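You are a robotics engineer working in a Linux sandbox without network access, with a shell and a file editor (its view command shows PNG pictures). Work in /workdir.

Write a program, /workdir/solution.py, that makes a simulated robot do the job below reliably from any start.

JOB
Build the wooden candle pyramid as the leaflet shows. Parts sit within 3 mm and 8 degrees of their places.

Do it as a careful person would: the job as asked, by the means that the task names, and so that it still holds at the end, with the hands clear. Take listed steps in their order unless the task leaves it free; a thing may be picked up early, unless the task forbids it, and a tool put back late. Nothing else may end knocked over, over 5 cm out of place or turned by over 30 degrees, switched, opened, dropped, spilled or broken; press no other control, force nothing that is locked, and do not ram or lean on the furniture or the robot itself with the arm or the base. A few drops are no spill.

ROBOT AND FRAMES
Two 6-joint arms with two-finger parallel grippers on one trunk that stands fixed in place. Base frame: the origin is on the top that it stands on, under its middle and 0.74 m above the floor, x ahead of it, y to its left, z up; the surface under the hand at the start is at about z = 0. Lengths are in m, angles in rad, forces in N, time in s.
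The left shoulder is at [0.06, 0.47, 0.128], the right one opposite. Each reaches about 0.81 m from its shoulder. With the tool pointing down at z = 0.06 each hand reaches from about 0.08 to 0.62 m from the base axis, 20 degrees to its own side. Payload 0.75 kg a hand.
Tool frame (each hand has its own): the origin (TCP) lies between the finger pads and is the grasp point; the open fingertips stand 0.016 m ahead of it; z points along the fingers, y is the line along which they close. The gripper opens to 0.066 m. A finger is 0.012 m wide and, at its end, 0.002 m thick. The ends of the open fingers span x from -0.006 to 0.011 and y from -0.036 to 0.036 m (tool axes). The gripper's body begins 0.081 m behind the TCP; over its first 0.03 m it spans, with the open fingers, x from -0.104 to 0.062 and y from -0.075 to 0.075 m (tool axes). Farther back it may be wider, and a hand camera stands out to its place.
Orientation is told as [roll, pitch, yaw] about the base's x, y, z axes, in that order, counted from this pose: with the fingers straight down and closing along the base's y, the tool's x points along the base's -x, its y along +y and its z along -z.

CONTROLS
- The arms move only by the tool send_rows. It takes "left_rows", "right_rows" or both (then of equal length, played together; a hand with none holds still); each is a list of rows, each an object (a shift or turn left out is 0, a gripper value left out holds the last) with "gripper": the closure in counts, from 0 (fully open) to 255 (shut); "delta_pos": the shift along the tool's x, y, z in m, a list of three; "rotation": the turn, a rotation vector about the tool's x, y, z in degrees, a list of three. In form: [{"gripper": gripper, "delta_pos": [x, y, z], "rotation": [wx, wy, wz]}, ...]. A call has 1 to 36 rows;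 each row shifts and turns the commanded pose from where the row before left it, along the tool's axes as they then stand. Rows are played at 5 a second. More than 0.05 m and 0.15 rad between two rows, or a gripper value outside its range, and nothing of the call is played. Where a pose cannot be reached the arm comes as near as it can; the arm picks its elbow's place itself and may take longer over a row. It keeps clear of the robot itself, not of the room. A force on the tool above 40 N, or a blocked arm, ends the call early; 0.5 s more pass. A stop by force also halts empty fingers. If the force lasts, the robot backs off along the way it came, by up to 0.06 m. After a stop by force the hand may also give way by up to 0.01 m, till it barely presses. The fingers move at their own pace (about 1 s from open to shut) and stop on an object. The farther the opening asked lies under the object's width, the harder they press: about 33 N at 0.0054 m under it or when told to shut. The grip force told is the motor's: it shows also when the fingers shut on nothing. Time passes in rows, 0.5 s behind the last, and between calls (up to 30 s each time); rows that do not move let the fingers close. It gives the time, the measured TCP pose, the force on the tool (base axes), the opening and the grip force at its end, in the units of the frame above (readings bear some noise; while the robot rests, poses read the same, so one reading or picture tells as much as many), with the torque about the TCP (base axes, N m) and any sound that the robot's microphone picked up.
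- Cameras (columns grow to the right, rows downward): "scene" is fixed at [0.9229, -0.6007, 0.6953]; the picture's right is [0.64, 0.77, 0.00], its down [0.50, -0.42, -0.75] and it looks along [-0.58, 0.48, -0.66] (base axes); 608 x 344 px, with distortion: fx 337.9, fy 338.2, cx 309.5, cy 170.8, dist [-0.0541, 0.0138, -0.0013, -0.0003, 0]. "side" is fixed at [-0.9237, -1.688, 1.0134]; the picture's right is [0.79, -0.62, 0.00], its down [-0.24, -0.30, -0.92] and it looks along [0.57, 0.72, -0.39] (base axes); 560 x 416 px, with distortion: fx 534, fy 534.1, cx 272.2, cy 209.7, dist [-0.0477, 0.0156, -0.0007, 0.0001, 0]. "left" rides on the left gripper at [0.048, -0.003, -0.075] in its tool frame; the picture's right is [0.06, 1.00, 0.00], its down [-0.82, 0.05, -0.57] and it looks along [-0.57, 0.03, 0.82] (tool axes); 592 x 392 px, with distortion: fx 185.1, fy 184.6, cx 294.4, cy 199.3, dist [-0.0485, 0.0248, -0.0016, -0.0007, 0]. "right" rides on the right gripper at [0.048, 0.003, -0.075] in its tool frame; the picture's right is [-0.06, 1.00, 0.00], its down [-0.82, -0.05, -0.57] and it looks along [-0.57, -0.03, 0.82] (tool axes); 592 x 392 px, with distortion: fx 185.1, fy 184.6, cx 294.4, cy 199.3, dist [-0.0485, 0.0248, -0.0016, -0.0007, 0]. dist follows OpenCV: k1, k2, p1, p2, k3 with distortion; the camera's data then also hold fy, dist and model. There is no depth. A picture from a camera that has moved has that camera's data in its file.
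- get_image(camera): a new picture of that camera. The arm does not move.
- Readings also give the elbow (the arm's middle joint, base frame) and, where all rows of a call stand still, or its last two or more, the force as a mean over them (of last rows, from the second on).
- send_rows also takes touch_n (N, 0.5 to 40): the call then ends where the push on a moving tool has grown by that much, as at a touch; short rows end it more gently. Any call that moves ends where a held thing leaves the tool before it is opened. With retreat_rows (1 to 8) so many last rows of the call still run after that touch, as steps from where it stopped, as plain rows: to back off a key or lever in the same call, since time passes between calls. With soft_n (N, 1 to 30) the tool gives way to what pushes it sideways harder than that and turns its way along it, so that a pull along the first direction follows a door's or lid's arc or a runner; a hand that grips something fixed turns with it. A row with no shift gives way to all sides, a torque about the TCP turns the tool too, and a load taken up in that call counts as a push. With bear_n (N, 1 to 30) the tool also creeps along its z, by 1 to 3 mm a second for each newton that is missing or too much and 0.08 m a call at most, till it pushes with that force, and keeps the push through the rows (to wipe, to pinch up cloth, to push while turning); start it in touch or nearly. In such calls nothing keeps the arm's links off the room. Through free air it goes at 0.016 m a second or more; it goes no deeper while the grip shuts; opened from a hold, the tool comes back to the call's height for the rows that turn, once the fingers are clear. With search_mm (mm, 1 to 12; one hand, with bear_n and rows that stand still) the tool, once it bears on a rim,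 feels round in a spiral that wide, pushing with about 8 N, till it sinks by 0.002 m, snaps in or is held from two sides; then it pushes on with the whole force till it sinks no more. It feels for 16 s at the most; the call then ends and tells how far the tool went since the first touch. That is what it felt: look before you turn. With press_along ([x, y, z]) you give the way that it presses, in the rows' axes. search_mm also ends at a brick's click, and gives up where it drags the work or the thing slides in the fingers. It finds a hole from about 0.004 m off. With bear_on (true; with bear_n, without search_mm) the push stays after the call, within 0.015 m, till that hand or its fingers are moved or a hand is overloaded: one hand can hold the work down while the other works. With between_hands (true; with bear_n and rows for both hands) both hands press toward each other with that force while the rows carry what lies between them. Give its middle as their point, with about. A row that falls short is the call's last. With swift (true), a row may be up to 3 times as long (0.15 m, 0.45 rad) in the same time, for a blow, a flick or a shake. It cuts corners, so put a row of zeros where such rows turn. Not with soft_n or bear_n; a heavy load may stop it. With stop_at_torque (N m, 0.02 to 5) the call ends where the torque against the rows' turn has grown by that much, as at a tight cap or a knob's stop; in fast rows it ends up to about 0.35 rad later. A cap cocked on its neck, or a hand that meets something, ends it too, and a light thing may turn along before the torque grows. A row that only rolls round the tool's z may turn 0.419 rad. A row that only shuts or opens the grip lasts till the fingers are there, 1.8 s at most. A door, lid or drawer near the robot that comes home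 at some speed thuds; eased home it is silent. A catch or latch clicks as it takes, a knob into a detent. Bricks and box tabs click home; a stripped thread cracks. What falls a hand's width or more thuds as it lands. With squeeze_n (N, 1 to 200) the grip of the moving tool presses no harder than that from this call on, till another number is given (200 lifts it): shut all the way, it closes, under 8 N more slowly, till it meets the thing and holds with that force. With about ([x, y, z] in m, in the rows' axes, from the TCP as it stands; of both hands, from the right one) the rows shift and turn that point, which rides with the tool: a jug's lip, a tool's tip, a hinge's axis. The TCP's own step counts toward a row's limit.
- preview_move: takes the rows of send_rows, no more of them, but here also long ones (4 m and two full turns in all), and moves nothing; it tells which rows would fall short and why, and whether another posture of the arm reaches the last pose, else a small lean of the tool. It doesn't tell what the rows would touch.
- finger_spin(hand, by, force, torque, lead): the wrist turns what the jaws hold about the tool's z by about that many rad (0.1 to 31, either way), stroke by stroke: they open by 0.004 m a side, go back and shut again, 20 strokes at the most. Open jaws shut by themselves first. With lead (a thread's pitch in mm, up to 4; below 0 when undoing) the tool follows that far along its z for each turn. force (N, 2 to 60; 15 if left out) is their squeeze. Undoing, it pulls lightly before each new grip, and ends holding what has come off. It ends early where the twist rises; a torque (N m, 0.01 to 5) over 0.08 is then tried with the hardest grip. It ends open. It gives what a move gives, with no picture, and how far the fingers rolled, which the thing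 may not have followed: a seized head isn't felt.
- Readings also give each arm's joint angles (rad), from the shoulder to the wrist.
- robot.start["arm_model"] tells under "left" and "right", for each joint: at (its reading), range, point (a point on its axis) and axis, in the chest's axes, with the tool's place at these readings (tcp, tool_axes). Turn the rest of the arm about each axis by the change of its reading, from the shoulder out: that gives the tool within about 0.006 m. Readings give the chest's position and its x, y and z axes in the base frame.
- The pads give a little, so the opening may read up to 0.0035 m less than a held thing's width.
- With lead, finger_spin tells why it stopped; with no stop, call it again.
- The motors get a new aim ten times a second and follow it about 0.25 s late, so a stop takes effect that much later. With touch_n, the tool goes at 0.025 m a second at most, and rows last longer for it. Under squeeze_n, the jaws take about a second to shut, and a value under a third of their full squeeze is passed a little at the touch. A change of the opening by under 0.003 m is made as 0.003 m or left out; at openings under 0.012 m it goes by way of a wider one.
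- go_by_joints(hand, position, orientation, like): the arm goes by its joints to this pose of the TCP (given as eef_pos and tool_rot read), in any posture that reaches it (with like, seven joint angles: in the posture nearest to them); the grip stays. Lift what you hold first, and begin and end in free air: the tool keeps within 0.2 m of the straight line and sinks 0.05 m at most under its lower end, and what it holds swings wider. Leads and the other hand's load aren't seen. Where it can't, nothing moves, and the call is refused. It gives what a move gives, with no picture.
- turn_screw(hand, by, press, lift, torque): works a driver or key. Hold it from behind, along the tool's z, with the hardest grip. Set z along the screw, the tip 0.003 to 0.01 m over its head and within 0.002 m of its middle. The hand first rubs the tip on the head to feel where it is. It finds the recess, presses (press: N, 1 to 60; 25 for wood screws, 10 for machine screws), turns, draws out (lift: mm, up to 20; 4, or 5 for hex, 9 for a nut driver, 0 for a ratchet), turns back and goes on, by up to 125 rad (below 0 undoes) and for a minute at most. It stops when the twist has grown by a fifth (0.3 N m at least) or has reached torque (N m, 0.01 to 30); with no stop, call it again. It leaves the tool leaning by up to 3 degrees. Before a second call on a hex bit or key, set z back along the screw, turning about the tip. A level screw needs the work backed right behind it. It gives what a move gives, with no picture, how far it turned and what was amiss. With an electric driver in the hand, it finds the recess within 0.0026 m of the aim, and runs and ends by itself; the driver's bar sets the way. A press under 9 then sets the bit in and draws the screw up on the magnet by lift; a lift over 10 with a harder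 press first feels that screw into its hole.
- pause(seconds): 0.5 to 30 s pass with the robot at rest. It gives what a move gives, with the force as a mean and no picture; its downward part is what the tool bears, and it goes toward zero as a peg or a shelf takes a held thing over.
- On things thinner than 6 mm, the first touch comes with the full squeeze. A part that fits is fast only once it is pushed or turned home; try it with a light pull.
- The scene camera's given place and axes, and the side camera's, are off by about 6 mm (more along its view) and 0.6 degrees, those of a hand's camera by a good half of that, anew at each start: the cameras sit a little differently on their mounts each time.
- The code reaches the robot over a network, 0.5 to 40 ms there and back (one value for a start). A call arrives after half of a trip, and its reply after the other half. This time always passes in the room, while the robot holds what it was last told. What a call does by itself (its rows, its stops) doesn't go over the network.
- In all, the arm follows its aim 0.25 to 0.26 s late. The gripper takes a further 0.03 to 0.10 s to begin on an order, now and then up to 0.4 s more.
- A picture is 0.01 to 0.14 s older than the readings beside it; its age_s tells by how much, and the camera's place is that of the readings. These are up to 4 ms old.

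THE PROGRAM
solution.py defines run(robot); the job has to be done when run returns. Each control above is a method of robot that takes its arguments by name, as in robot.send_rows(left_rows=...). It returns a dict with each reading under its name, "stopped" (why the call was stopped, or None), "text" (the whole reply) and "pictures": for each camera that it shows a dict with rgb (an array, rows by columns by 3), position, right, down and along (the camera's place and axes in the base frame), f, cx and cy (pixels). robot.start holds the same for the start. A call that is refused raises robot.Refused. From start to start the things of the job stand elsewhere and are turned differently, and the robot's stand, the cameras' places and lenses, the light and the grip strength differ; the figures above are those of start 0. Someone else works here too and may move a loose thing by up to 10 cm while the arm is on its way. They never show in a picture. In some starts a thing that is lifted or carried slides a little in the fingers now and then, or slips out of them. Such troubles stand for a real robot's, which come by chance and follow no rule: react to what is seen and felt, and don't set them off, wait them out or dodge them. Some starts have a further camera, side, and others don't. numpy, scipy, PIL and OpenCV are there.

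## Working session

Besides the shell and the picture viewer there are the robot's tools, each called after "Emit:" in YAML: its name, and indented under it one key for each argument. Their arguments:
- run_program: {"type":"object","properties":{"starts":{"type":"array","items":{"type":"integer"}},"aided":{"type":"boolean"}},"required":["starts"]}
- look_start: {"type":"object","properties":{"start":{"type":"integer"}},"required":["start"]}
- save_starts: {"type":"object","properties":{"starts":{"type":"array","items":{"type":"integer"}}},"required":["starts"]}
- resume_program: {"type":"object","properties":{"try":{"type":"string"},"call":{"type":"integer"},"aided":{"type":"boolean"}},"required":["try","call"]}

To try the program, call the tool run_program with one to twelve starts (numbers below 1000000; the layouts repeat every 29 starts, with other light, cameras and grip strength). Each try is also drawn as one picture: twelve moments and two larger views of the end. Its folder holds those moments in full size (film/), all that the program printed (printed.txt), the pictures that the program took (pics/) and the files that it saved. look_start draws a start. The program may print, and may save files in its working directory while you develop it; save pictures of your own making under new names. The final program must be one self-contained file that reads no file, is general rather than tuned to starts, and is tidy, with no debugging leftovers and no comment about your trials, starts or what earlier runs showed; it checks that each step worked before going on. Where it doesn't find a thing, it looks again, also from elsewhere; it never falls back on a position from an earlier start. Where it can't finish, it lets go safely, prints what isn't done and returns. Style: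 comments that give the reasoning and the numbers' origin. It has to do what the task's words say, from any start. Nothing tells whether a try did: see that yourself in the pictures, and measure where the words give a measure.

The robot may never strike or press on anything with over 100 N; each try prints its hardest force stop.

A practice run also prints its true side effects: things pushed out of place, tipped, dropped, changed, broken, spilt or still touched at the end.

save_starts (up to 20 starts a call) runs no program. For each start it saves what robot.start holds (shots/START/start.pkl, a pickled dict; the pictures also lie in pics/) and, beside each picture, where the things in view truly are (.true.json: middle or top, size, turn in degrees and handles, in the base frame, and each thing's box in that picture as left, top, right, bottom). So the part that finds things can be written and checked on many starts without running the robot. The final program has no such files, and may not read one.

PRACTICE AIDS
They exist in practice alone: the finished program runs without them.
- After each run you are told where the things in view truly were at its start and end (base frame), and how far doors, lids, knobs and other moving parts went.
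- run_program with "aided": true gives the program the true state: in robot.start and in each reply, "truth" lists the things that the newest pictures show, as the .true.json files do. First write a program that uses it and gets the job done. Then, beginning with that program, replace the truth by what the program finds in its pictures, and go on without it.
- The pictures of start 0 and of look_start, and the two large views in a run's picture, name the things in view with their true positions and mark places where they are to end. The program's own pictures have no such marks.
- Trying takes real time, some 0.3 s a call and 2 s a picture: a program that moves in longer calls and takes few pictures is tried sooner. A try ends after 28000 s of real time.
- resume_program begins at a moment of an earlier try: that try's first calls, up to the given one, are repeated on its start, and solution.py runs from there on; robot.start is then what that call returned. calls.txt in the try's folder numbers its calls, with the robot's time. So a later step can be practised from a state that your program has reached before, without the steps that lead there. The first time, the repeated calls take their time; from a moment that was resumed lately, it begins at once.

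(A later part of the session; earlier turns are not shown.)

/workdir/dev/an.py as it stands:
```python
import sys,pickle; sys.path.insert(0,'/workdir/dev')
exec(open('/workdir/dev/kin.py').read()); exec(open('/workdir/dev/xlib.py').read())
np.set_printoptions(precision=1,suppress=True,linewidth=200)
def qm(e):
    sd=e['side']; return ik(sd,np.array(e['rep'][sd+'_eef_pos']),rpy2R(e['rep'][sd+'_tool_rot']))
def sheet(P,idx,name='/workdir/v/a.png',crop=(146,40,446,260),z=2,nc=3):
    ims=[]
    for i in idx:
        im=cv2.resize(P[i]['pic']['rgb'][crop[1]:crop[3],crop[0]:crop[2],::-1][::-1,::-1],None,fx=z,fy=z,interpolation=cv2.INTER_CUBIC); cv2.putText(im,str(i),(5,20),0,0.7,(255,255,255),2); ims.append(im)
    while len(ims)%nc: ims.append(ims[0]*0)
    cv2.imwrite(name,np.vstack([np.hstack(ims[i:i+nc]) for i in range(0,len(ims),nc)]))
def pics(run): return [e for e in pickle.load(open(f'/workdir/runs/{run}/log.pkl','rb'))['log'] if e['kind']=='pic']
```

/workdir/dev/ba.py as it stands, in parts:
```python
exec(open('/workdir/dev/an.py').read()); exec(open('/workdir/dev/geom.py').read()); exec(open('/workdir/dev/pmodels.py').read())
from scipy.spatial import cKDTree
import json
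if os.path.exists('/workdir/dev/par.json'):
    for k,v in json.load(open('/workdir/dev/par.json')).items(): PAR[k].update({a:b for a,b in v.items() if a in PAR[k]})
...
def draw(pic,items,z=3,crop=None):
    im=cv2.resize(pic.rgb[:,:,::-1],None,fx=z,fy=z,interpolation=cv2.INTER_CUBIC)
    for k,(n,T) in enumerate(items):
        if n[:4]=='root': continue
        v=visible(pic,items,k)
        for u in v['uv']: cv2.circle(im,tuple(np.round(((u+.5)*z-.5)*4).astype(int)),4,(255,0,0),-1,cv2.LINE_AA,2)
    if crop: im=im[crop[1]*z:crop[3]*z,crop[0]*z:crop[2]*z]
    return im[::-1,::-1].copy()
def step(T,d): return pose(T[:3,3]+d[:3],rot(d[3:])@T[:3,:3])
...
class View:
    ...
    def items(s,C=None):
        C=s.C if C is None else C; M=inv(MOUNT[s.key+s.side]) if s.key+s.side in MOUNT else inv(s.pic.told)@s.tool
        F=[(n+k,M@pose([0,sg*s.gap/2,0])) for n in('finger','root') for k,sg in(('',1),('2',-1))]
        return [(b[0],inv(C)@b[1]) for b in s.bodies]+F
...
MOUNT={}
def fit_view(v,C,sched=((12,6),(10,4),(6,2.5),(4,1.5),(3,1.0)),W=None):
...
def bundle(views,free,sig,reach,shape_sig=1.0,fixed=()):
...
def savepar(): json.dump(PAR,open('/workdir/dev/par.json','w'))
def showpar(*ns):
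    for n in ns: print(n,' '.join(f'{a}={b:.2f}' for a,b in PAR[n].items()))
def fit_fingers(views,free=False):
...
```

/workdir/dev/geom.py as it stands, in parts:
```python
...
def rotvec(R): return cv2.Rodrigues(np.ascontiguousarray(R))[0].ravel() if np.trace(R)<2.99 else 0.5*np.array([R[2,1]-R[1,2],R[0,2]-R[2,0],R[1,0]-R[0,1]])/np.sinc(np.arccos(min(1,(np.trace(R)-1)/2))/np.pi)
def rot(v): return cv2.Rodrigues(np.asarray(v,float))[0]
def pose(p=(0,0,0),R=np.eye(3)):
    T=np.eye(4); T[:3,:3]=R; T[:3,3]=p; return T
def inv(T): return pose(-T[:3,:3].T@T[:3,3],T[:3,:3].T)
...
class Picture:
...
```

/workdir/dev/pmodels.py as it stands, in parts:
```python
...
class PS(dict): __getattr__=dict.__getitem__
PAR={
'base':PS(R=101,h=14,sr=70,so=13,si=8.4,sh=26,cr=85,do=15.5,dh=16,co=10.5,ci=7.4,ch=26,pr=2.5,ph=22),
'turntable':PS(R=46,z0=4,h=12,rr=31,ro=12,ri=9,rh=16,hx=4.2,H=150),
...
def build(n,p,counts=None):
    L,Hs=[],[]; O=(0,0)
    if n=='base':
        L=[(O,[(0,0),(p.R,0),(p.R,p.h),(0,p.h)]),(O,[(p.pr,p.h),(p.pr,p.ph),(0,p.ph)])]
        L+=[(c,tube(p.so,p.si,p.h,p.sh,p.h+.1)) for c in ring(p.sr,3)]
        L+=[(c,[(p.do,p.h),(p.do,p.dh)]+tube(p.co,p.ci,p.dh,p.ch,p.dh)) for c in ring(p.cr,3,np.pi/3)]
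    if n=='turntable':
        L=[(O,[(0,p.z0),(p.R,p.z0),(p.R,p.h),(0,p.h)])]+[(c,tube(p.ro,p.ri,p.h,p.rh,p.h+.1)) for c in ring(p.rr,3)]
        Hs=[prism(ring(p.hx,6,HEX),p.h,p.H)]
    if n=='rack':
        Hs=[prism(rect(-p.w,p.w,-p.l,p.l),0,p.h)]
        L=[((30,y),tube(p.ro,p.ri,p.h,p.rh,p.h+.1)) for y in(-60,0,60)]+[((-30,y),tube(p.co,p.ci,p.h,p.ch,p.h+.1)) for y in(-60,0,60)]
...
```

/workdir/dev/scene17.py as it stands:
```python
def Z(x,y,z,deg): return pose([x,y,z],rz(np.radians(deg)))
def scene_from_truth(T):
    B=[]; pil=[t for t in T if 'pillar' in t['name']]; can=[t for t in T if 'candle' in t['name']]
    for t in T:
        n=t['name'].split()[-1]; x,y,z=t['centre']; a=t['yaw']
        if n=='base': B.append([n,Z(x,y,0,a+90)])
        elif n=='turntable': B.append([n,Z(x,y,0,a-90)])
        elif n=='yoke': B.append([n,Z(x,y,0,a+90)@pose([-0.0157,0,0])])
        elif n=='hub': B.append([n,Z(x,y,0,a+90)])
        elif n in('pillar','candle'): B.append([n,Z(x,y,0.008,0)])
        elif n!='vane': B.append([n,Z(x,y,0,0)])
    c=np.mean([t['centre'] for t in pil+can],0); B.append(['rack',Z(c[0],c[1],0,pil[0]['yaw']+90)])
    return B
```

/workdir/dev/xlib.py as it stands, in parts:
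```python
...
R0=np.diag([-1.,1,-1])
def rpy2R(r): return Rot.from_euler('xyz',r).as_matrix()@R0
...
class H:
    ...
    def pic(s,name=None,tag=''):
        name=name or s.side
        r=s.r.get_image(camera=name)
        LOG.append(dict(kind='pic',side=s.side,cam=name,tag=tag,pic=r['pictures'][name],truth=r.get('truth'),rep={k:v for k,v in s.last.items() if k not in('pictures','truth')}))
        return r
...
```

View /workdir/v/a.png

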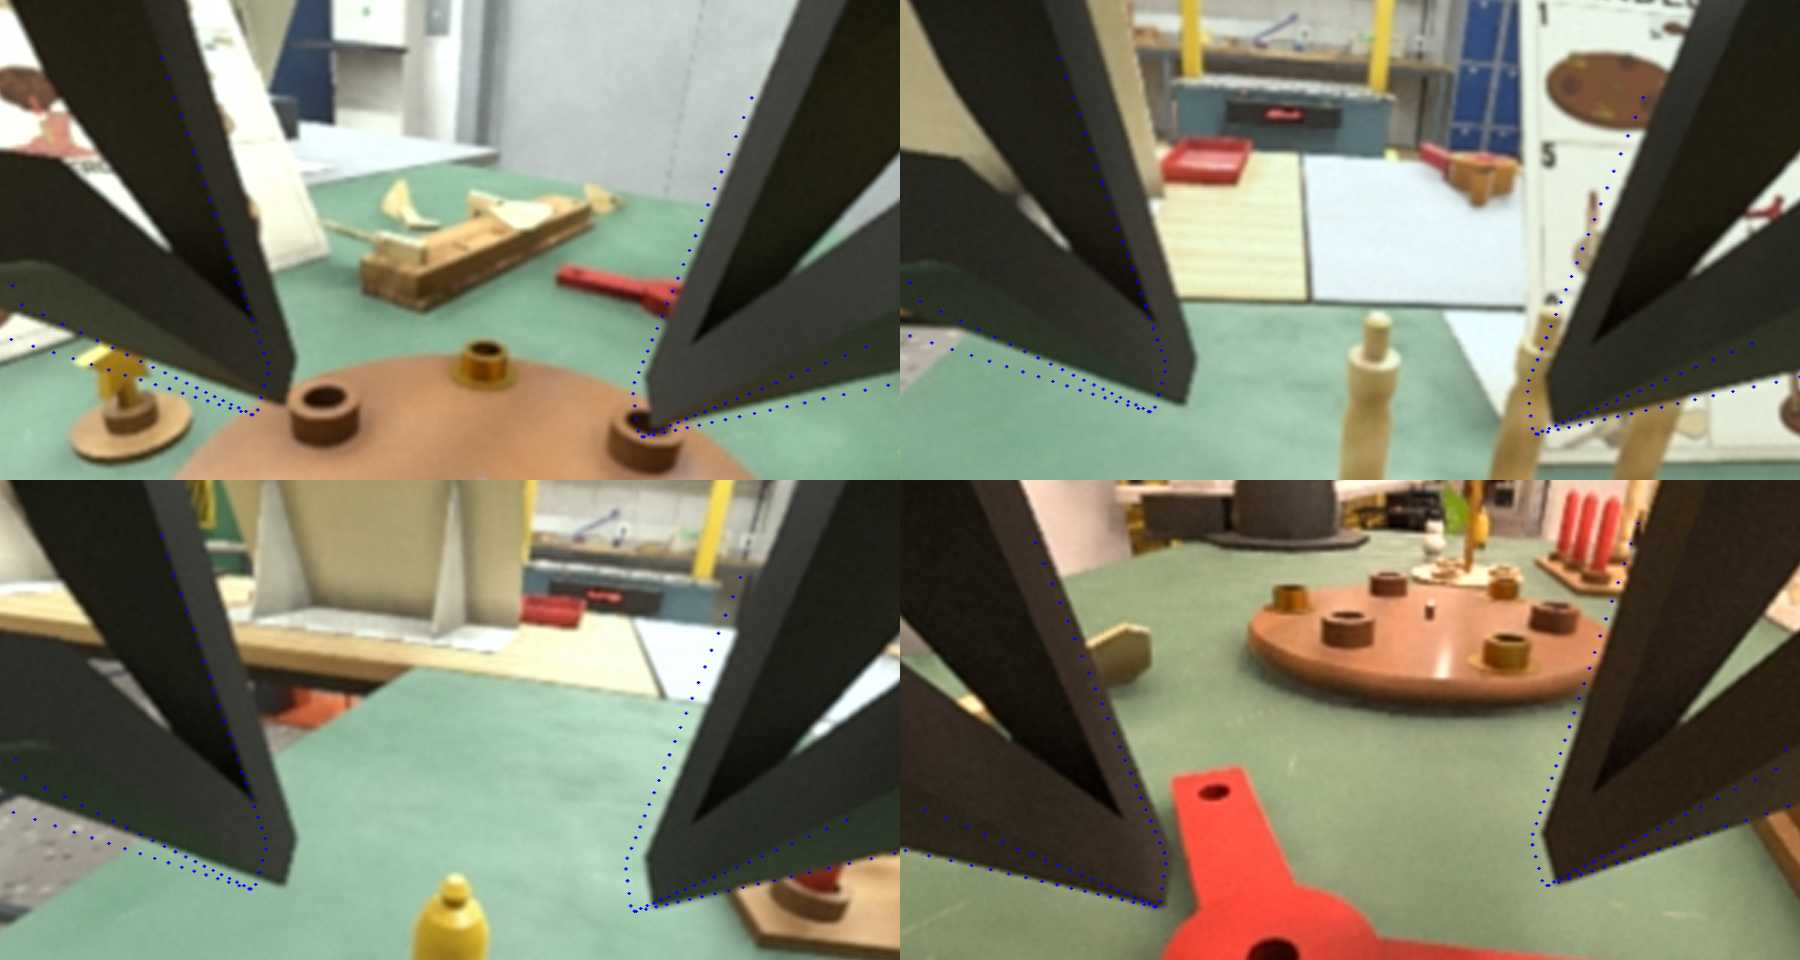

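```bash
cd /workdir; cat > /tmp/a.py <<'E'
exec(open('/workdir/dev/ba.py').read())
np.set_printoptions(precision=2)
for s in range(8):
    S=pickle.load(open(f'shots/{s}/start.pkl','rb'))
    for sd in('left','right'):
        tool=pose(S[sd+'_eef_pos'],rpy2R(S[sd+'_tool_rot'])); M=inv(tool)@Picture(S['pictures'][sd]).told
        print(s,sd,M[:3,3]*1e3,np.degrees(rotvec(M[:3,:3])),S[sd+'_tool_rot'])
E
python3 /tmp/a.py
cat > dev/m2.py <<'E'
exec(open('/workdir/dev/ba.py').read()); exec(open('/workdir/dev/scene17.py').read())
P=pics('007_start17'); P8=pics('008_start17')
allT={}
for e in P[:50]:
    for t in e['truth'] or []: allT[(t['name'],tuple(np.round(t['centre'],2)))]=t
B=scene_from_truth(list(allT.values()))
Bn=[b for b in B if b[0]!='hub']
views=[View(e,Bn,'a') for e in P[:59]]
for v,C in zip(views,pickle.load(open('dev/C17.pkl','rb'))): v.C=C; v.ps=(0.008,0.06)
v=views[42]; MOUNT['aleft']=step(inv(v.tool)@v.pic.told,np.array([2.4,3.5,-3.7,0,0,0])*1e-3); fit_fingers([views[i] for i in (42,43,44)])
fit_fingers([View(e,[],'a') for e in P8[:7]])
free=['base','turntable','rack','pillar','candle','tree','snowman','bell','yoke']
fixed=[('base','R_'),('turntable','H'),('turntable','R'),('pillar','H'),('candle','H'),('tree','H'),('snowman','H'),('bell','H'),('yoke','H'),('rack','h')]
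for sig,reach in [(3,7)]*3+[(2,5)]*4+[(1.4,4)]*4+[(1,3)]*4:
    print(bundle(views,free,sig,reach,fixed=fixed))
showpar(*free); savepar()
pickle.dump(([v.C for v in views],Bn,MOUNT),open('dev/C17b.pkl','wb'))
ims=[draw(views[i].pic,views[i].items(),2,(146,40,446,260)) for i in (1,2,8,15,22,23,29,36,43,54,55,50)]
cv2.imwrite('v/a.png',np.vstack([np.hstack(ims[i:i+3]) for i in range(0,12,3)]))
E
time python3 dev/m2.py
```

```text
0 left [ 49.13  -2.05 -75.48] [-28.06 -26.46  83.65] [0.01, 0.007, 0.0]
0 right [ 47.21   1.68 -73.69] [-26.87 -28.47  90.25] [-0.011, 0.007, 0.002]
1 left [ 47.18  -3.57 -75.11] [-28.08 -26.5   83.6 ] [0.007, 0.009, 0.0]
1 right [ 48.08   3.7  -74.06] [-26.78 -28.61  90.13] [-0.01, 0.008, 0.003]
2 left [ 48.38  -1.73 -74.98] [-28.17 -26.51  83.67] [0.005, 0.009, 0.0]
2 right [ 47.91   2.6  -74.2 ] [-26.97 -28.63  90.25] [-0.012, 0.007, 0.002]
3 left [ 49.32  -2.47 -75.39] [-27.96 -26.51  83.54] [0.011, 0.007, -0.002]
3 right [ 47.32   2.38 -73.69] [-26.81 -28.59  90.15] [-0.007, 0.007, 0.0]
4 left [ 48.33  -3.95 -75.11] [-28.1  -26.39  83.6 ] [0.01, 0.007, 0.0]
4 right [ 47.56   3.6  -74.11] [-26.85 -28.61  90.18] [-0.008, 0.009, 0.002]
5 left [ 47.53  -1.8  -75.  ] [-28.1  -26.43  83.58] [0.012, 0.007, 0.0]
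5 right [ 48.11   2.27 -74.38] [-26.91 -28.56  90.2 ] [-0.007, 0.007, 0.004]
6 left [ 49.03  -4.17 -75.21] [-28.15 -26.56  83.6 ] [0.011, 0.007, 0.0]
6 right [ 47.12   3.18 -73.9 ] [-26.94 -28.58  90.19] [-0.007, 0.007, 0.0]
7 left [ 47.79  -3.98 -75.2 ] [-28.12 -26.37  83.68] [0.007, 0.009, 0.002]
7 right [ 47.56   3.38 -74.2 ] [-26.94 -28.35  90.24] [-0.011, 0.005, 0.002]
{'base': (0.54, 1.04), 'turntable': (0.7, 0.91), 'tree': (0.59, 0.94), 'yoke': (0.61, 0.82), 'candle': (0.79, 0.6), 'rack': (0.66, 0.85), 'pillar': (0.64, 0.72), 'bell': (0.67, 0.68), 'snowman': (0.64, 0.85)}
{'base': (0.58, 0.9), 'turntable': (0.74, 0.8), 'tree': (0.61, 0.9), 'yoke': (0.63, 0.76), 'candle': (0.81, 0.47), 'rack': (0.69, 0.76), 'pillar': (0.67, 0.63), 'bell': (0.7, 0.54), 'snowman': (0.66, 0.73)}
{'base': (0.59, 0.83), 'turntable': (0.77, 0.71), 'tree': (0.63, 0.84), 'yoke': (0.64, 0.74), 'rack': (0.71, 0.68), 'pillar': (0.68, 0.6), 'candle': (0.82, 0.44), 'bell': (0.71, 0.47), 'snowman': (0.68, 0.69)}
{'base': (0.55, 0.62), 'turntable': (0.73, 0.52), 'tree': (0.59, 0.59), 'yoke': (0.59, 0.59), 'rack': (0.68, 0.48), 'pillar': (0.65, 0.48), 'candle': (0.8, 0.36), 'bell': (0.68, 0.4), 'snowman': (0.65, 0.51)}
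{'base': (0.56, 0.6), 'turntable': (0.74, 0.5), 'tree': (0.61, 0.56), 'yoke': (0.59, 0.58), 'rack': (0.7, 0.42), 'pillar': (0.65, 0.47), 'candle': (0.8, 0.35), 'bell': (0.69, 0.39), 'snowman': (0.67, 0.47)}
{'base': (0.56, 0.58), 'turntable': (0.75, 0.48), 'tree': (0.61, 0.55), 'yoke': (0.59, 0.58), 'rack': (0.71, 0.4), 'pillar': (0.66, 0.46), 'candle': (0.8, 0.35), 'bell': (0.69, 0.39), 'snowman': (0.65, 0.46)}
{'base': (0.57, 0.57), 'turntable': (0.75, 0.48), 'tree': (0.61, 0.55), 'yoke': (0.59, 0.58), 'rack': (0.71, 0.39), 'pillar': (0.66, 0.46), 'candle': (0.8, 0.35), 'bell': (0.69, 0.39), 'snowman': (0.66, 0.46)}
{'base': (0.53, 0.45), 'turntable': (0.71, 0.38), 'tree': (0.56, 0.45), 'yoke': (0.54, 0.49), 'rack': (0.67, 0.34), 'pillar': (0.61, 0.4), 'candle': (0.76, 0.31), 'bell': (0.65, 0.34), 'snowman': (0.63, 0.39)}
{'base': (0.54, 0.43), 'turntable': (0.71, 0.37), 'tree': (0.57, 0.44), 'yoke': (0.54, 0.48), 'candle': (0.76, 0.31), 'rack': (0.67, 0.33), 'pillar': (0.61, 0.4), 'bell': (0.65, 0.34), 'snowman': (0.64, 0.37)}
{'base': (0.55, 0.41), 'turntable': (0.71, 0.37), 'tree': (0.59, 0.44), 'yoke': (0.54, 0.48), 'candle': (0.76, 0.31), 'rack': (0.67, 0.33), 'pillar': (0.61, 0.39), 'bell': (0.65, 0.34), 'snowman': (0.64, 0.37)}
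{'base': (0.55, 0.41), 'turntable': (0.71, 0.37), 'tree': (0.58, 0.44), 'yoke': (0.54, 0.48), 'candle': (0.76, 0.31), 'rack': (0.67, 0.33), 'pillar': (0.61, 0.39), 'bell': (0.65, 0.34), 'snowman': (0.64, 0.37)}
{'base': (0.5, 0.34), 'turntable': (0.66, 0.3), 'tree': (0.54, 0.37), 'yoke': (0.48, 0.4), 'candle': (0.72, 0.27), 'rack': (0.62, 0.3), 'pillar': (0.56, 0.34), 'bell': (0.61, 0.3), 'snowman': (0.59, 0.32)}
{'base': (0.51, 0.34), 'turntable': (0.67, 0.3), 'tree': (0.55, 0.36), 'yoke': (0.48, 0.4), 'candle': (0.72, 0.26), 'rack': (0.62, 0.3), 'pillar': (0.56, 0.34), 'bell': (0.61, 0.29), 'snowman': (0.59, 0.32)}
{'base': (0.51, 0.33), 'turntable': (0.68, 0.29), 'tree': (0.59, 0.35), 'yoke': (0.49, 0.39), 'candle': (0.72, 0.26), 'rack': (0.63, 0.3), 'pillar': (0.56, 0.34), 'bell': (0.61, 0.29), 'snowman': (0.59, 0.31)}
{'base': (0.52, 0.33), 'turntable': (0.69, 0.27), 'tree': (0.58, 0.34), 'yoke': (0.49, 0.39), 'candle': (0.72, 0.26), 'rack': (0.63, 0.3), 'pillar': (0.56, 0.34), 'bell': (0.61, 0.29), 'snowman': (0.59, 0.31)}
base R=99.77 h=18.02 sr=67.91 so=12.85 si=8.03 sh=30.75 cr=82.87 do=16.01 dh=18.81 co=10.15 ci=7.02 ch=29.79 pr=2.45 ph=25.55
turntable R=46.00 z0=9.91 h=16.08 rr=30.00 ro=12.30 ri=9.20 rh=21.66 hx=4.04 H=150.00
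rack w=51.68 l=84.68 h=8.00 ro=12.69 ri=8.68 rh=17.66 co=12.78 ci=8.63 ch=17.84
pillar r0=9.12 z0=9.98 r1=7.72 z1=17.39 r2=7.18 z2=24.08 r3=6.62 z3=34.29 r4=7.79 z4=53.74 r5=7.86 z5=84.73 r6=6.12 z6=92.32 r7=7.94 z7=99.69 z8=108.60 tr=3.78 H=122.00
candle r=6.69 z0=63.18 r1=4.34 z1=66.84 H=70.00 r2=1.60
tree r0=8.06 z0=3.16 r1=12.20 z1=11.64 r2=10.09 z2=24.73 r3=9.93 z3=30.28 r4=6.82 z4=33.63 r5=7.25 z5=35.00 H=52.00
snowman r0=8.59 z0=8.06 r1=7.34 z1=10.15 r2=11.44 z2=15.99 r3=11.64 z3=16.23 r4=11.57 z4=24.36 r5=7.39 z5=30.91 r6=8.57 z6=35.55 r7=8.78 z7=43.55 r8=8.92 z8=44.06 r9=5.34 H=52.00
bell r0=7.89 z0=8.00 r1=11.70 z1=9.91 r2=12.14 z2=12.36 r3=9.48 z3=19.42 r4=9.39 z4=33.60 r5=7.13 z5=39.35 r6=2.89 z6=41.63 r7=4.01 z7=45.65 H=48.00
yoke R=20.90 H=14.00 h=11.13 w=10.95 L=81.93 hr=68.92 r=4.83 rc=4.91
real	0m47.538s
user	0m46.718s
sys	0m0.357s
```

View /workdir/v/a.png

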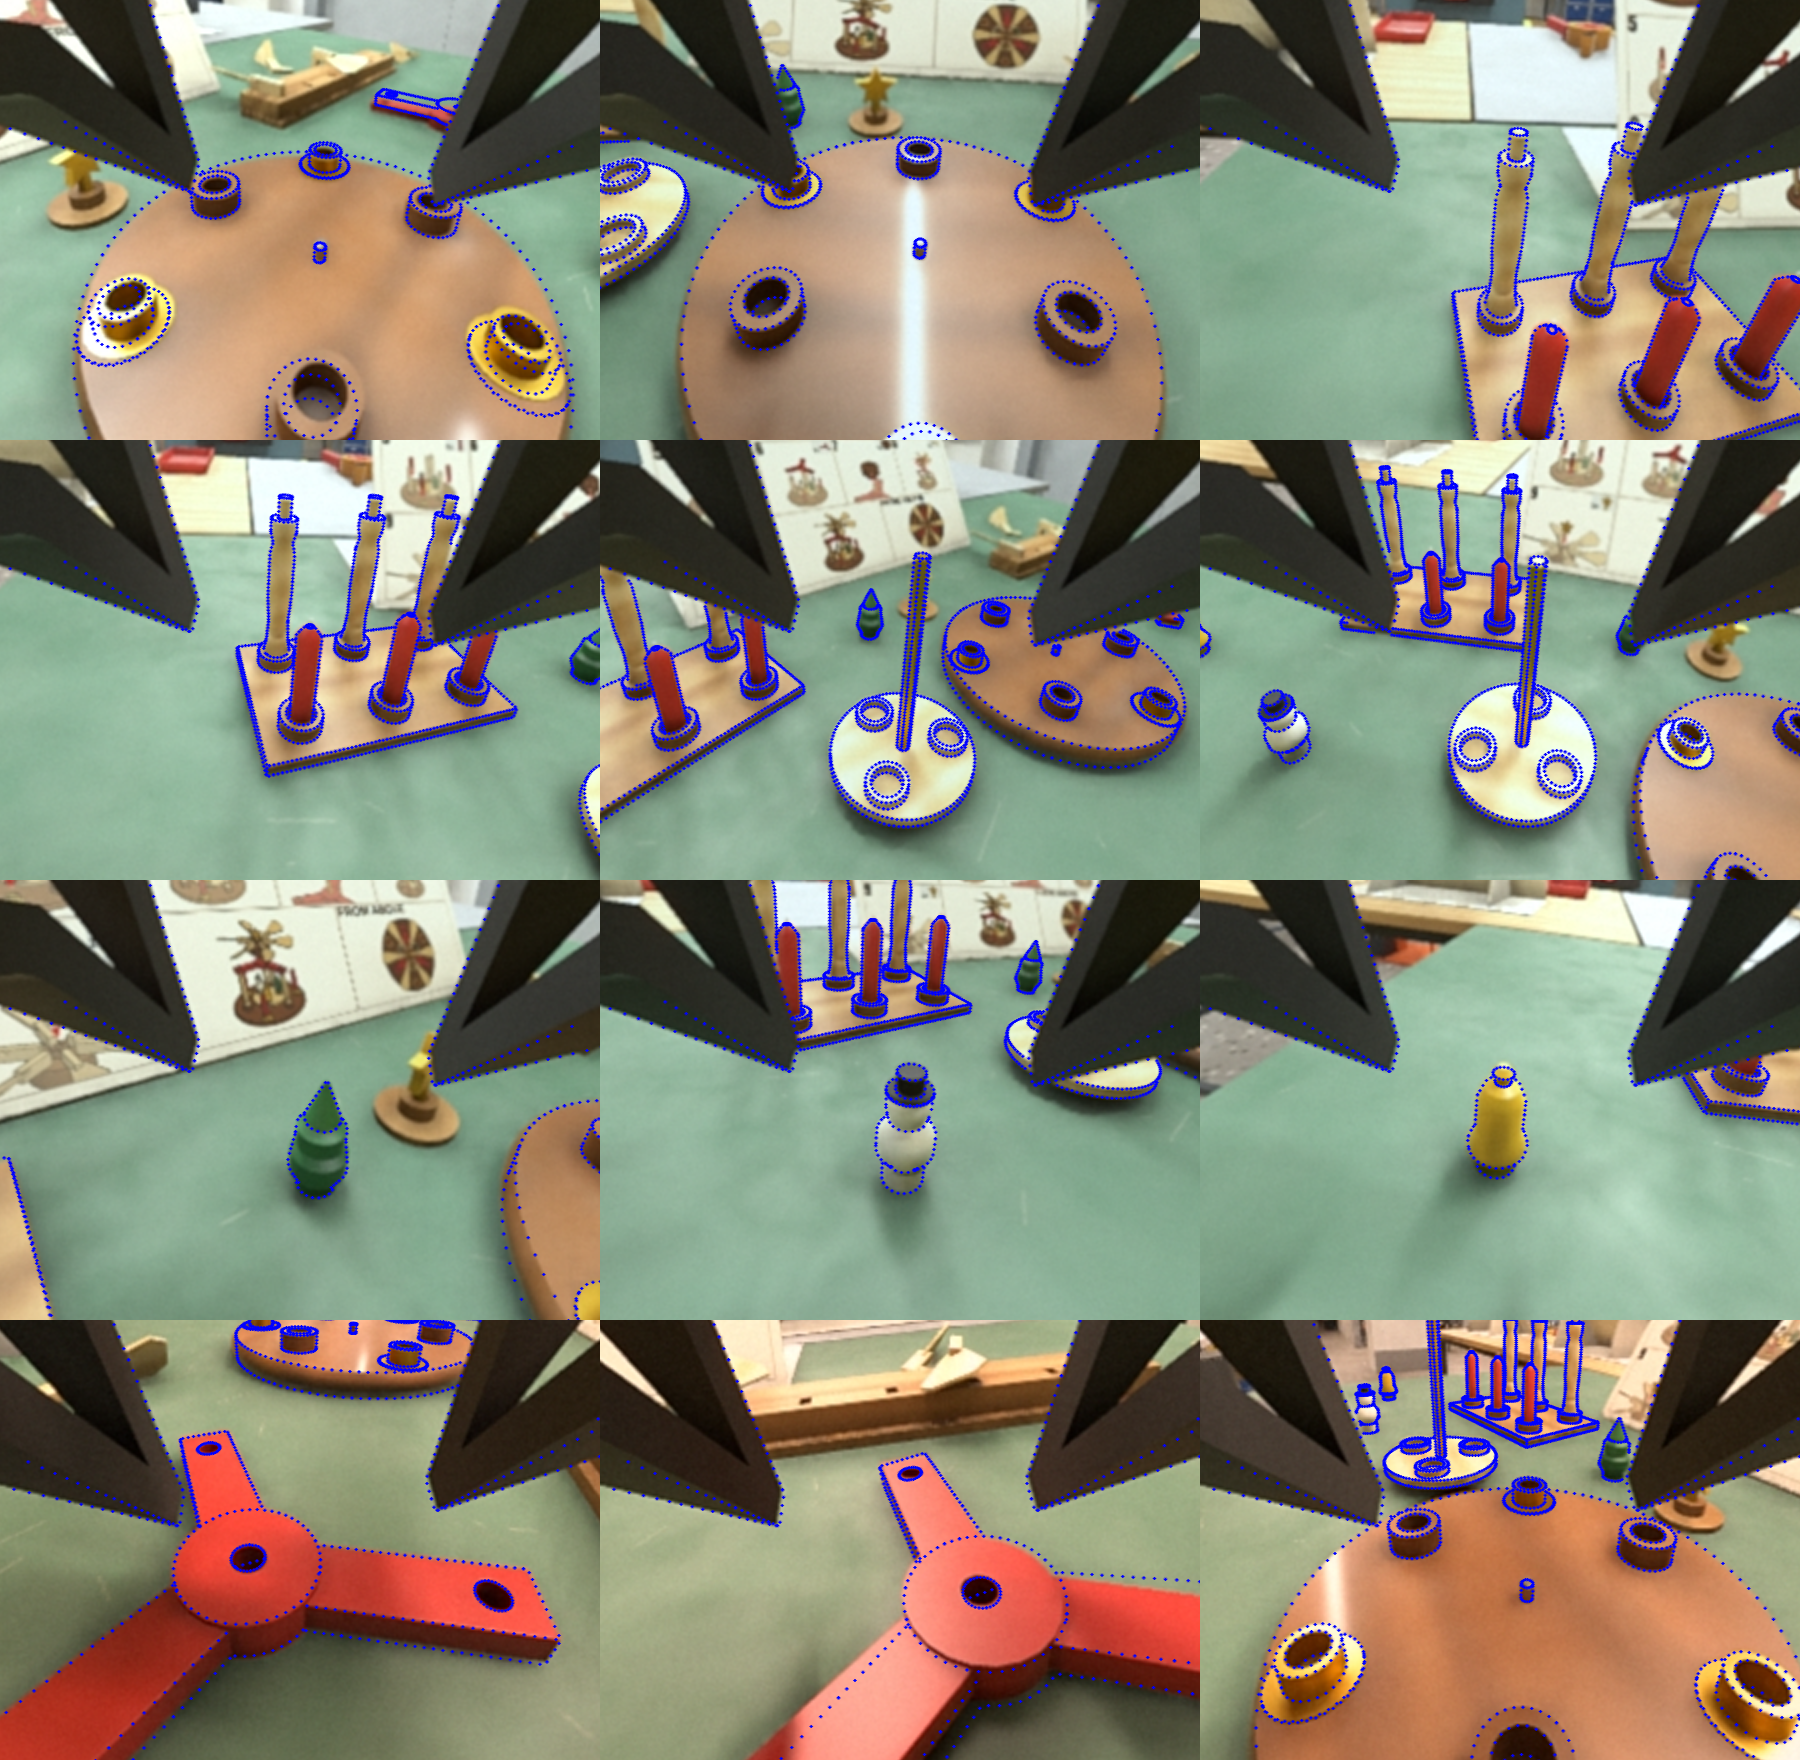

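```bash
cd /workdir; cat > /tmp/a.py <<'E'
exec(open('/workdir/dev/ba.py').read())
np.set_printoptions(precision=2)
for run in('007_start17','008_start17','007_start10'):
  P=pics(run)
  for sd in('left','right'):
    V=[View(e,[]) for e in P if e['cam']==sd]
    if len(V)<5: continue
    A=[];b=[];rv=[]
    for v in V:
        Rc=v.pic.told[:3,:3]
        A.append(np.c_[Rc,np.eye(3)]); b.append(v.pic.told[:3,3]-v.tool[:3,3]); rv.append(rotvec(v.tool[:3,:3].T@Rc))
    A=np.vstack(A); b=np.concatenate(b); x=np.linalg.lstsq(A,b,rcond=None)[0]; r=(A@x-b)*1e3
    Rm=rot(np.mean(rv,0))
    print(run,sd,len(V),Rm@x[:3]*1e3,x[3:]*1e3,'res',np.median(np.abs(r)),r.std(),np.degrees(np.mean(rv,0)),np.degrees(np.std(rv,0)))
P=pics('007_start17')
sheet(P,[28,29,30,35,36,37,42,43,44],crop=(255,70,335,170),z=6,nc=5)
E
python3 /tmp/a.py
```

```text
007_start17 left 49 [ 47.98  -2.86 -74.7 ] [ 0.04 -1.6   0.49] res 0.08459902264619512 0.1440488557962641 [-28.1  -26.5   83.63] [0.09 0.09 0.06]
007_start17 right 36 [ 47.98   2.98 -74.75] [ 0.5   0.69 -0.91] res 0.10091651027355902 0.1680506765761208 [-26.84 -28.56  90.2 ] [0.1  0.09 0.05]
008_start17 right 23 [ 48.04   2.94 -74.59] [ 0.44  0.72 -0.7 ] res 0.09928671821111262 0.16145648493086487 [-26.84 -28.57  90.15] [0.07 0.07 0.06]
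007_start10 left 49 [ 47.86  -2.8  -74.7 ] [ 0.38 -1.16  0.38] res 0.1216658565769916 0.16677413904089358 [-28.05 -26.43  83.57] [0.04 0.04 0.04]
007_start10 right 40 [ 48.08   2.85 -74.45] [-0.04  0.86 -0.44] res 0.11229253958318386 0.14933379846048622 [-26.91 -28.46  90.16] [0.03 0.02 0.04]
```

View /workdir/v/a.png

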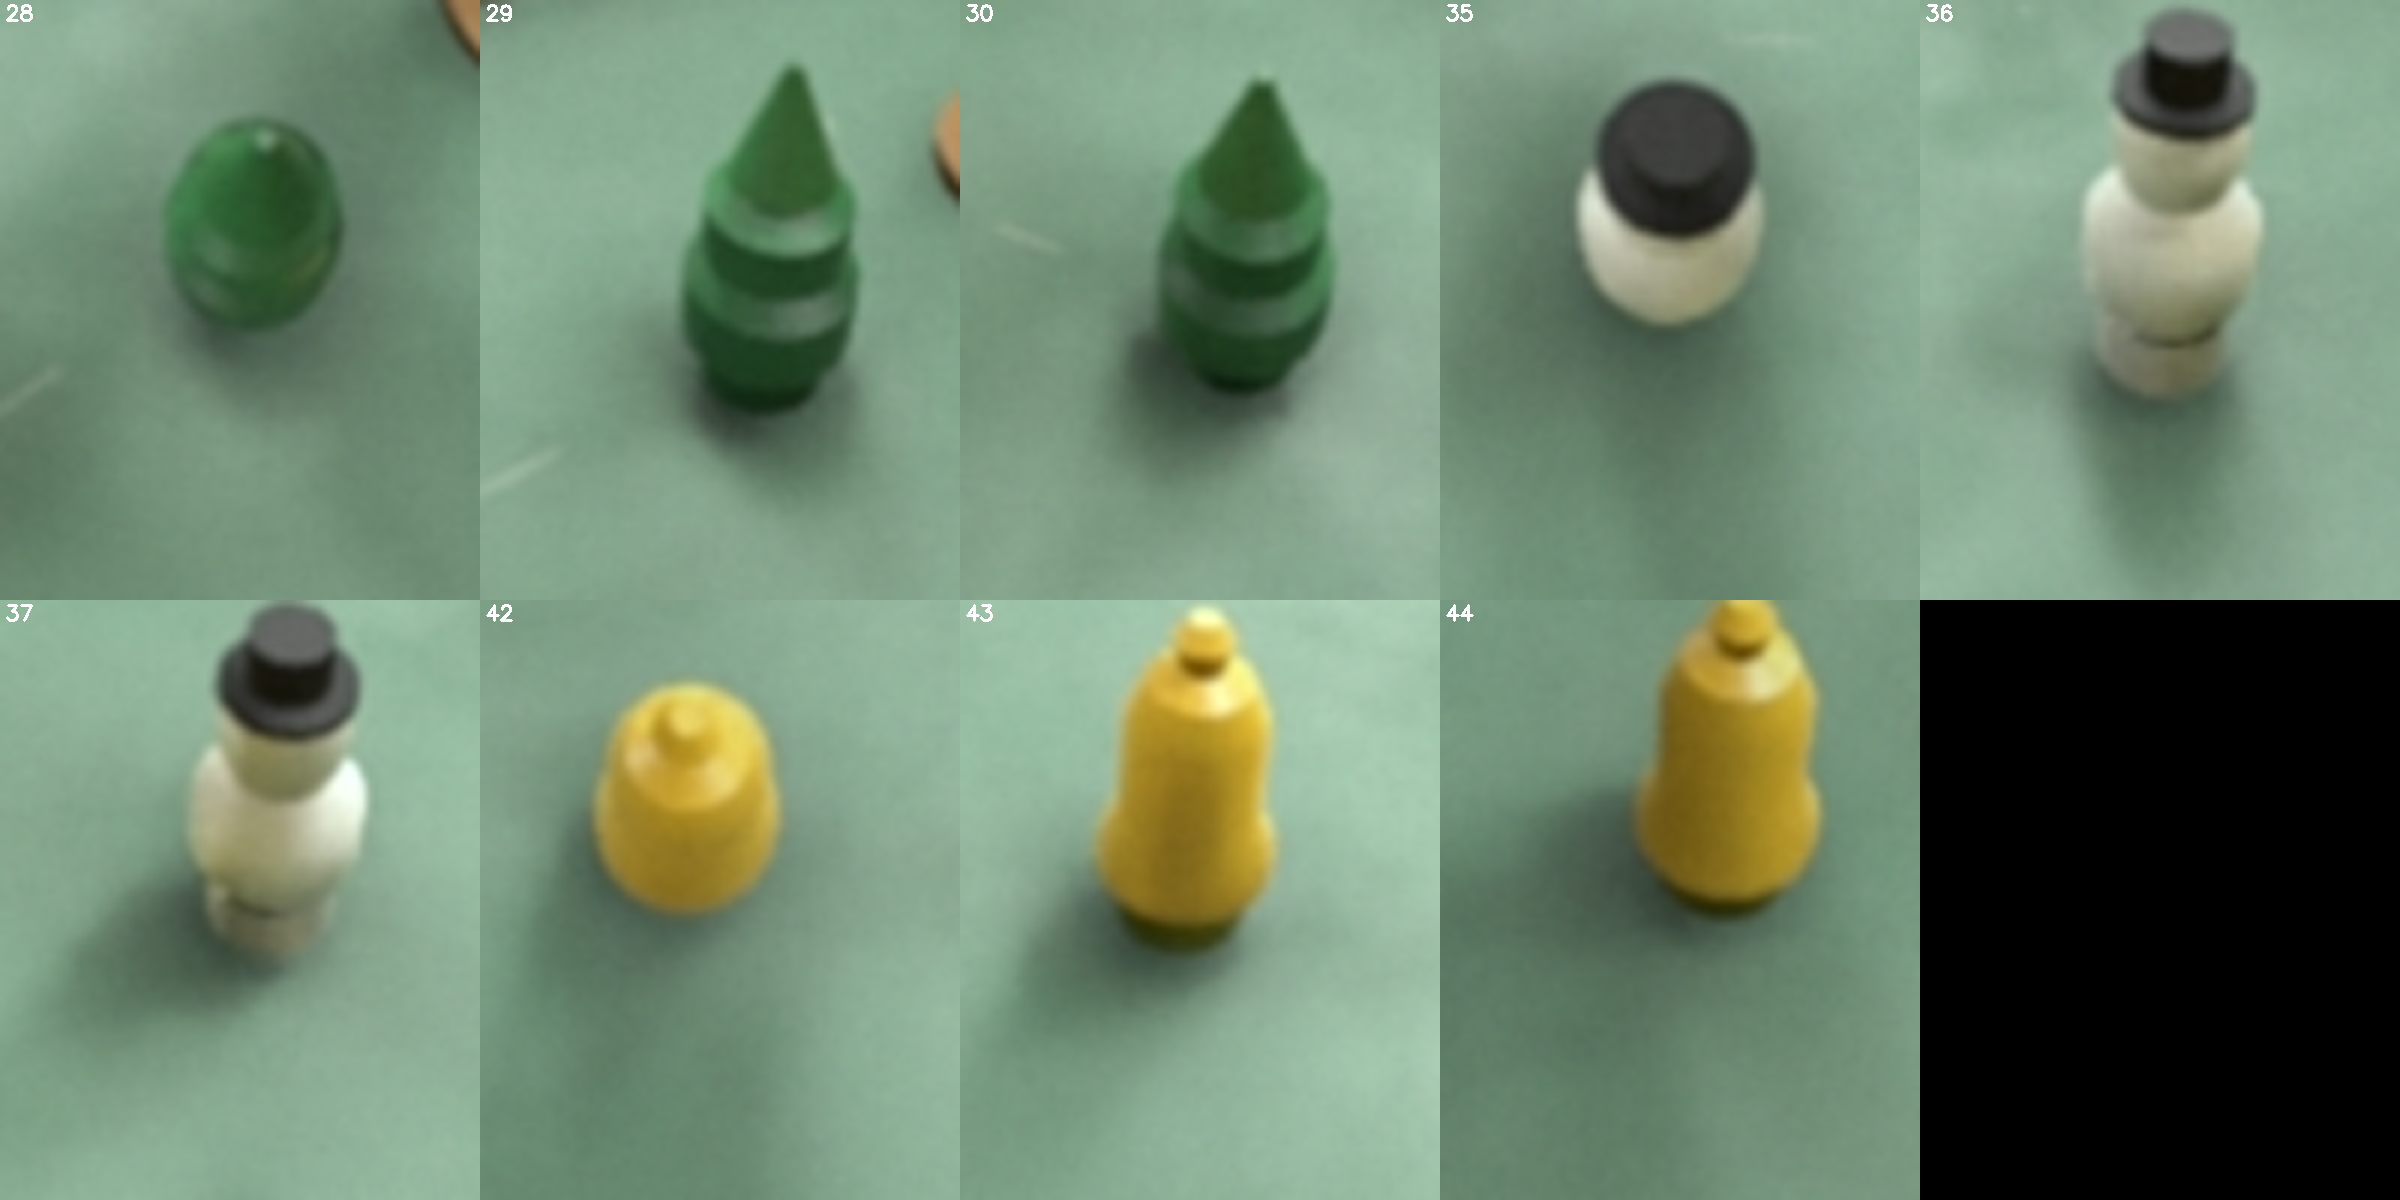

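```bash
cd /workdir; python3 - <<'E'
import re,json
s=open('dev/pmodels.py').read()
s=s.replace("'base':PS(R=101,h=14,","'base':PS(R=103,R0=100,Rt=99,z1=4,z2=13,h=14,")
s=s.replace("L=[(O,[(0,0),(p.R,0),(p.R,p.h),(0,p.h)]),(O,[(p.pr,p.h)","L=[(O,[(0,0),(p.R0,0),(p.R,p.z1),(p.R,p.z2),(p.Rt,p.h),(0,p.h)]),(O,[(p.pr,p.h)")
open('dev/pmodels.py','w').write(s)
P=json.load(open('dev/par.json'))
P['base'].update(R=103,R0=100,Rt=99,z1=4,z2=13)
P['tree'].update(r0=8.4,z0=9,r1=12,z1=9.2,r2=11.8,z2=20,r3=9,z3=24,r4=10,z4=32,r5=7,z5=35)
json.dump(P,open('dev/par.json','w'))
E
cat > dev/m3.py <<'E'
exec(open('/workdir/dev/ba.py').read()); exec(open('/workdir/dev/scene17.py').read())
P=pics('007_start17')
Cs,Bn,M=pickle.load(open('dev/C17b.pkl','rb')); MOUNT.update(M)
views=[View(e,Bn,'a') for e in P[:59]]
rng=np.random.default_rng(0)
for v,C in zip(views,Cs): v.C=C; v.ps=(0.01,0.06)
for i,v in enumerate(views):
    C,g=fit_view(v,v.C,((4,1.5),(3,1.0))); g0=g
    if g<0.55:
      for k in range(8):
        tcp=v.C[:3,3]+v.C[:3,2]*0.13; r=rng.normal(size=3)*0.025; C1=step(v.C,np.r_[np.cross(r,v.C[:3,3]-tcp)+rng.normal(size=3)*0.002,r])
        C1,g1=fit_view(v,C1,((8,3),(6,2.5),(4,1.5),(3,1.0),(3,1.0)))
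        if g1>g: C,g=C1,g1
    v.C=C; print(i,round(g0,2),round(g,2),end=' | ')
free=['base','turntable','rack','pillar','candle','tree','snowman','bell','yoke']
fixed=[('base','R'),('turntable','H'),('turntable','R'),('pillar','H'),('candle','H'),('tree','H'),('snowman','H'),('bell','H'),('yoke','H'),('rack','h')]
for sig,reach in [(2,5)]*3+[(1.4,4)]*4+[(1,3)]*6:
    r=bundle(views,free,sig,reach,fixed=fixed)
print(r); showpar(*free); savepar()
pickle.dump(([v.C for v in views],Bn,MOUNT),open('dev/C17c.pkl','wb')); pickle.dump([(v.info,v.good) for v in views],open('dev/I17.pkl','wb'))
ims=[draw(views[i].pic,views[i].items(),2,(146,40,446,260)) for i in (1,3,5,29,49,50,51,53,55)]
cv2.imwrite('v/a.png',np.vstack([np.hstack(ims[i:i+3]) for i in range(0,9,3)]))
E
time python3 dev/m3.py
```

```text
0 0.53 0.54 | 1 0.27 0.56 | 2 0.58 0.58 | 3 0.51 0.51 | 4 0.55 0.55 | 5 0.54 0.54 | 6 0.37 0.56 | 7 0.58 0.58 | 8 0.64 0.64 | 9 0.53 0.53 | 10 0.61 0.61 | 11 0.56 0.56 | 12 0.63 0.63 | 13 0.63 0.63 | 14 0.64 0.64 | 15 0.66 0.66 | 16 0.65 0.65 | 17 0.63 0.63 | 18 0.57 0.57 | 19 0.6 0.6 | 20 0.57 0.57 | 21 0.66 0.66 | 22 0.59 0.59 | 23 0.61 0.61 | 24 0.57 0.57 | 25 0.6 0.6 | 26 0.57 0.57 | 27 0.66 0.66 | 28 0.56 0.56 | 29 0.51 0.51 | 30 0.68 0.68 | 31 0.51 0.51 | 32 0.58 0.58 | 33 0.52 0.52 | 34 0.55 0.55 | 35 0.68 0.68 | 36 0.61 0.61 | 37 0.65 0.65 | 38 0.61 0.61 | 39 0.65 0.65 | 40 0.66 0.66 | 41 0.66 0.66 | 42 0.64 0.64 | 43 0.65 0.65 | 44 0.6 0.6 | 45 0.63 0.63 | 46 0.62 0.62 | 47 0.59 0.59 | 48 0.46 0.49 | 49 0.64 0.64 | 50 0.62 0.62 | 51 0.57 0.57 | 52 0.63 0.63 | 53 0.43 0.55 | 54 0.59 0.59 | 55 0.26 0.56 | 56 0.47 0.6 | 57 0.61 0.61 | 58 0.46 0.53 | {'base': (0.53, 0.3), 'turntable': (0.7, 0.25), 'tree': (0.64, 0.28), 'yoke': (0.6, 0.33), 'candle': (0.72, 0.26), 'rack': (0.63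, 0.29), 'pillar': (0.56, 0.33), 'bell': (0.62, 0.28), 'snowman': (0.6, 0.3)}
base R=103.00 R0=100.65 Rt=99.97 z1=12.35 z2=12.36 h=18.17 sr=68.03 so=12.86 si=8.04 sh=30.94 cr=83.05 do=16.01 dh=19.05 co=10.17 ci=7.02 ch=30.07 pr=2.50 ph=25.59
turntable R=46.00 z0=10.00 h=16.24 rr=30.00 ro=12.42 ri=9.12 rh=22.07 hx=4.05 H=150.00
rack w=51.69 l=84.70 h=8.00 ro=12.72 ri=8.82 rh=17.73 co=12.78 ci=8.63 ch=17.85
pillar r0=9.20 z0=8.90 r1=7.84 z1=15.84 r2=7.22 z2=23.66 r3=6.47 z3=35.60 r4=7.70 z4=48.02 r5=7.88 z5=85.03 r6=6.09 z6=92.24 r7=7.95 z7=99.70 z8=108.62 tr=3.78 H=122.00
candle r=6.69 z0=63.24 r1=3.52 z1=68.04 H=70.00 r2=1.58
tree r0=8.04 z0=9.00 r1=11.63 z1=9.61 r2=11.93 z2=18.12 r3=9.66 z3=22.90 r4=10.06 z4=30.18 r5=8.26 z5=32.79 H=52.00
snowman r0=8.55 z0=8.18 r1=7.17 z1=9.97 r2=11.17 z2=15.49 r3=11.63 z3=16.13 r4=11.58 z4=24.42 r5=7.08 z5=30.63 r6=8.47 z6=34.18 r7=8.78 z7=43.60 r8=8.92 z8=44.13 r9=5.34 H=52.00
bell r0=7.91 z0=8.00 r1=11.73 z1=9.93 r2=12.09 z2=12.50 r3=9.51 z3=19.33 r4=9.39 z4=33.59 r5=7.12 z5=39.34 r6=2.91 z6=41.66 r7=3.97 z7=45.64 H=48.00
yoke R=20.99 H=14.00 h=11.51 w=10.85 L=81.09 hr=68.23 r=4.74 rc=4.92
real	1m2.289s
user	1m1.077s
sys	0m0.499s
```

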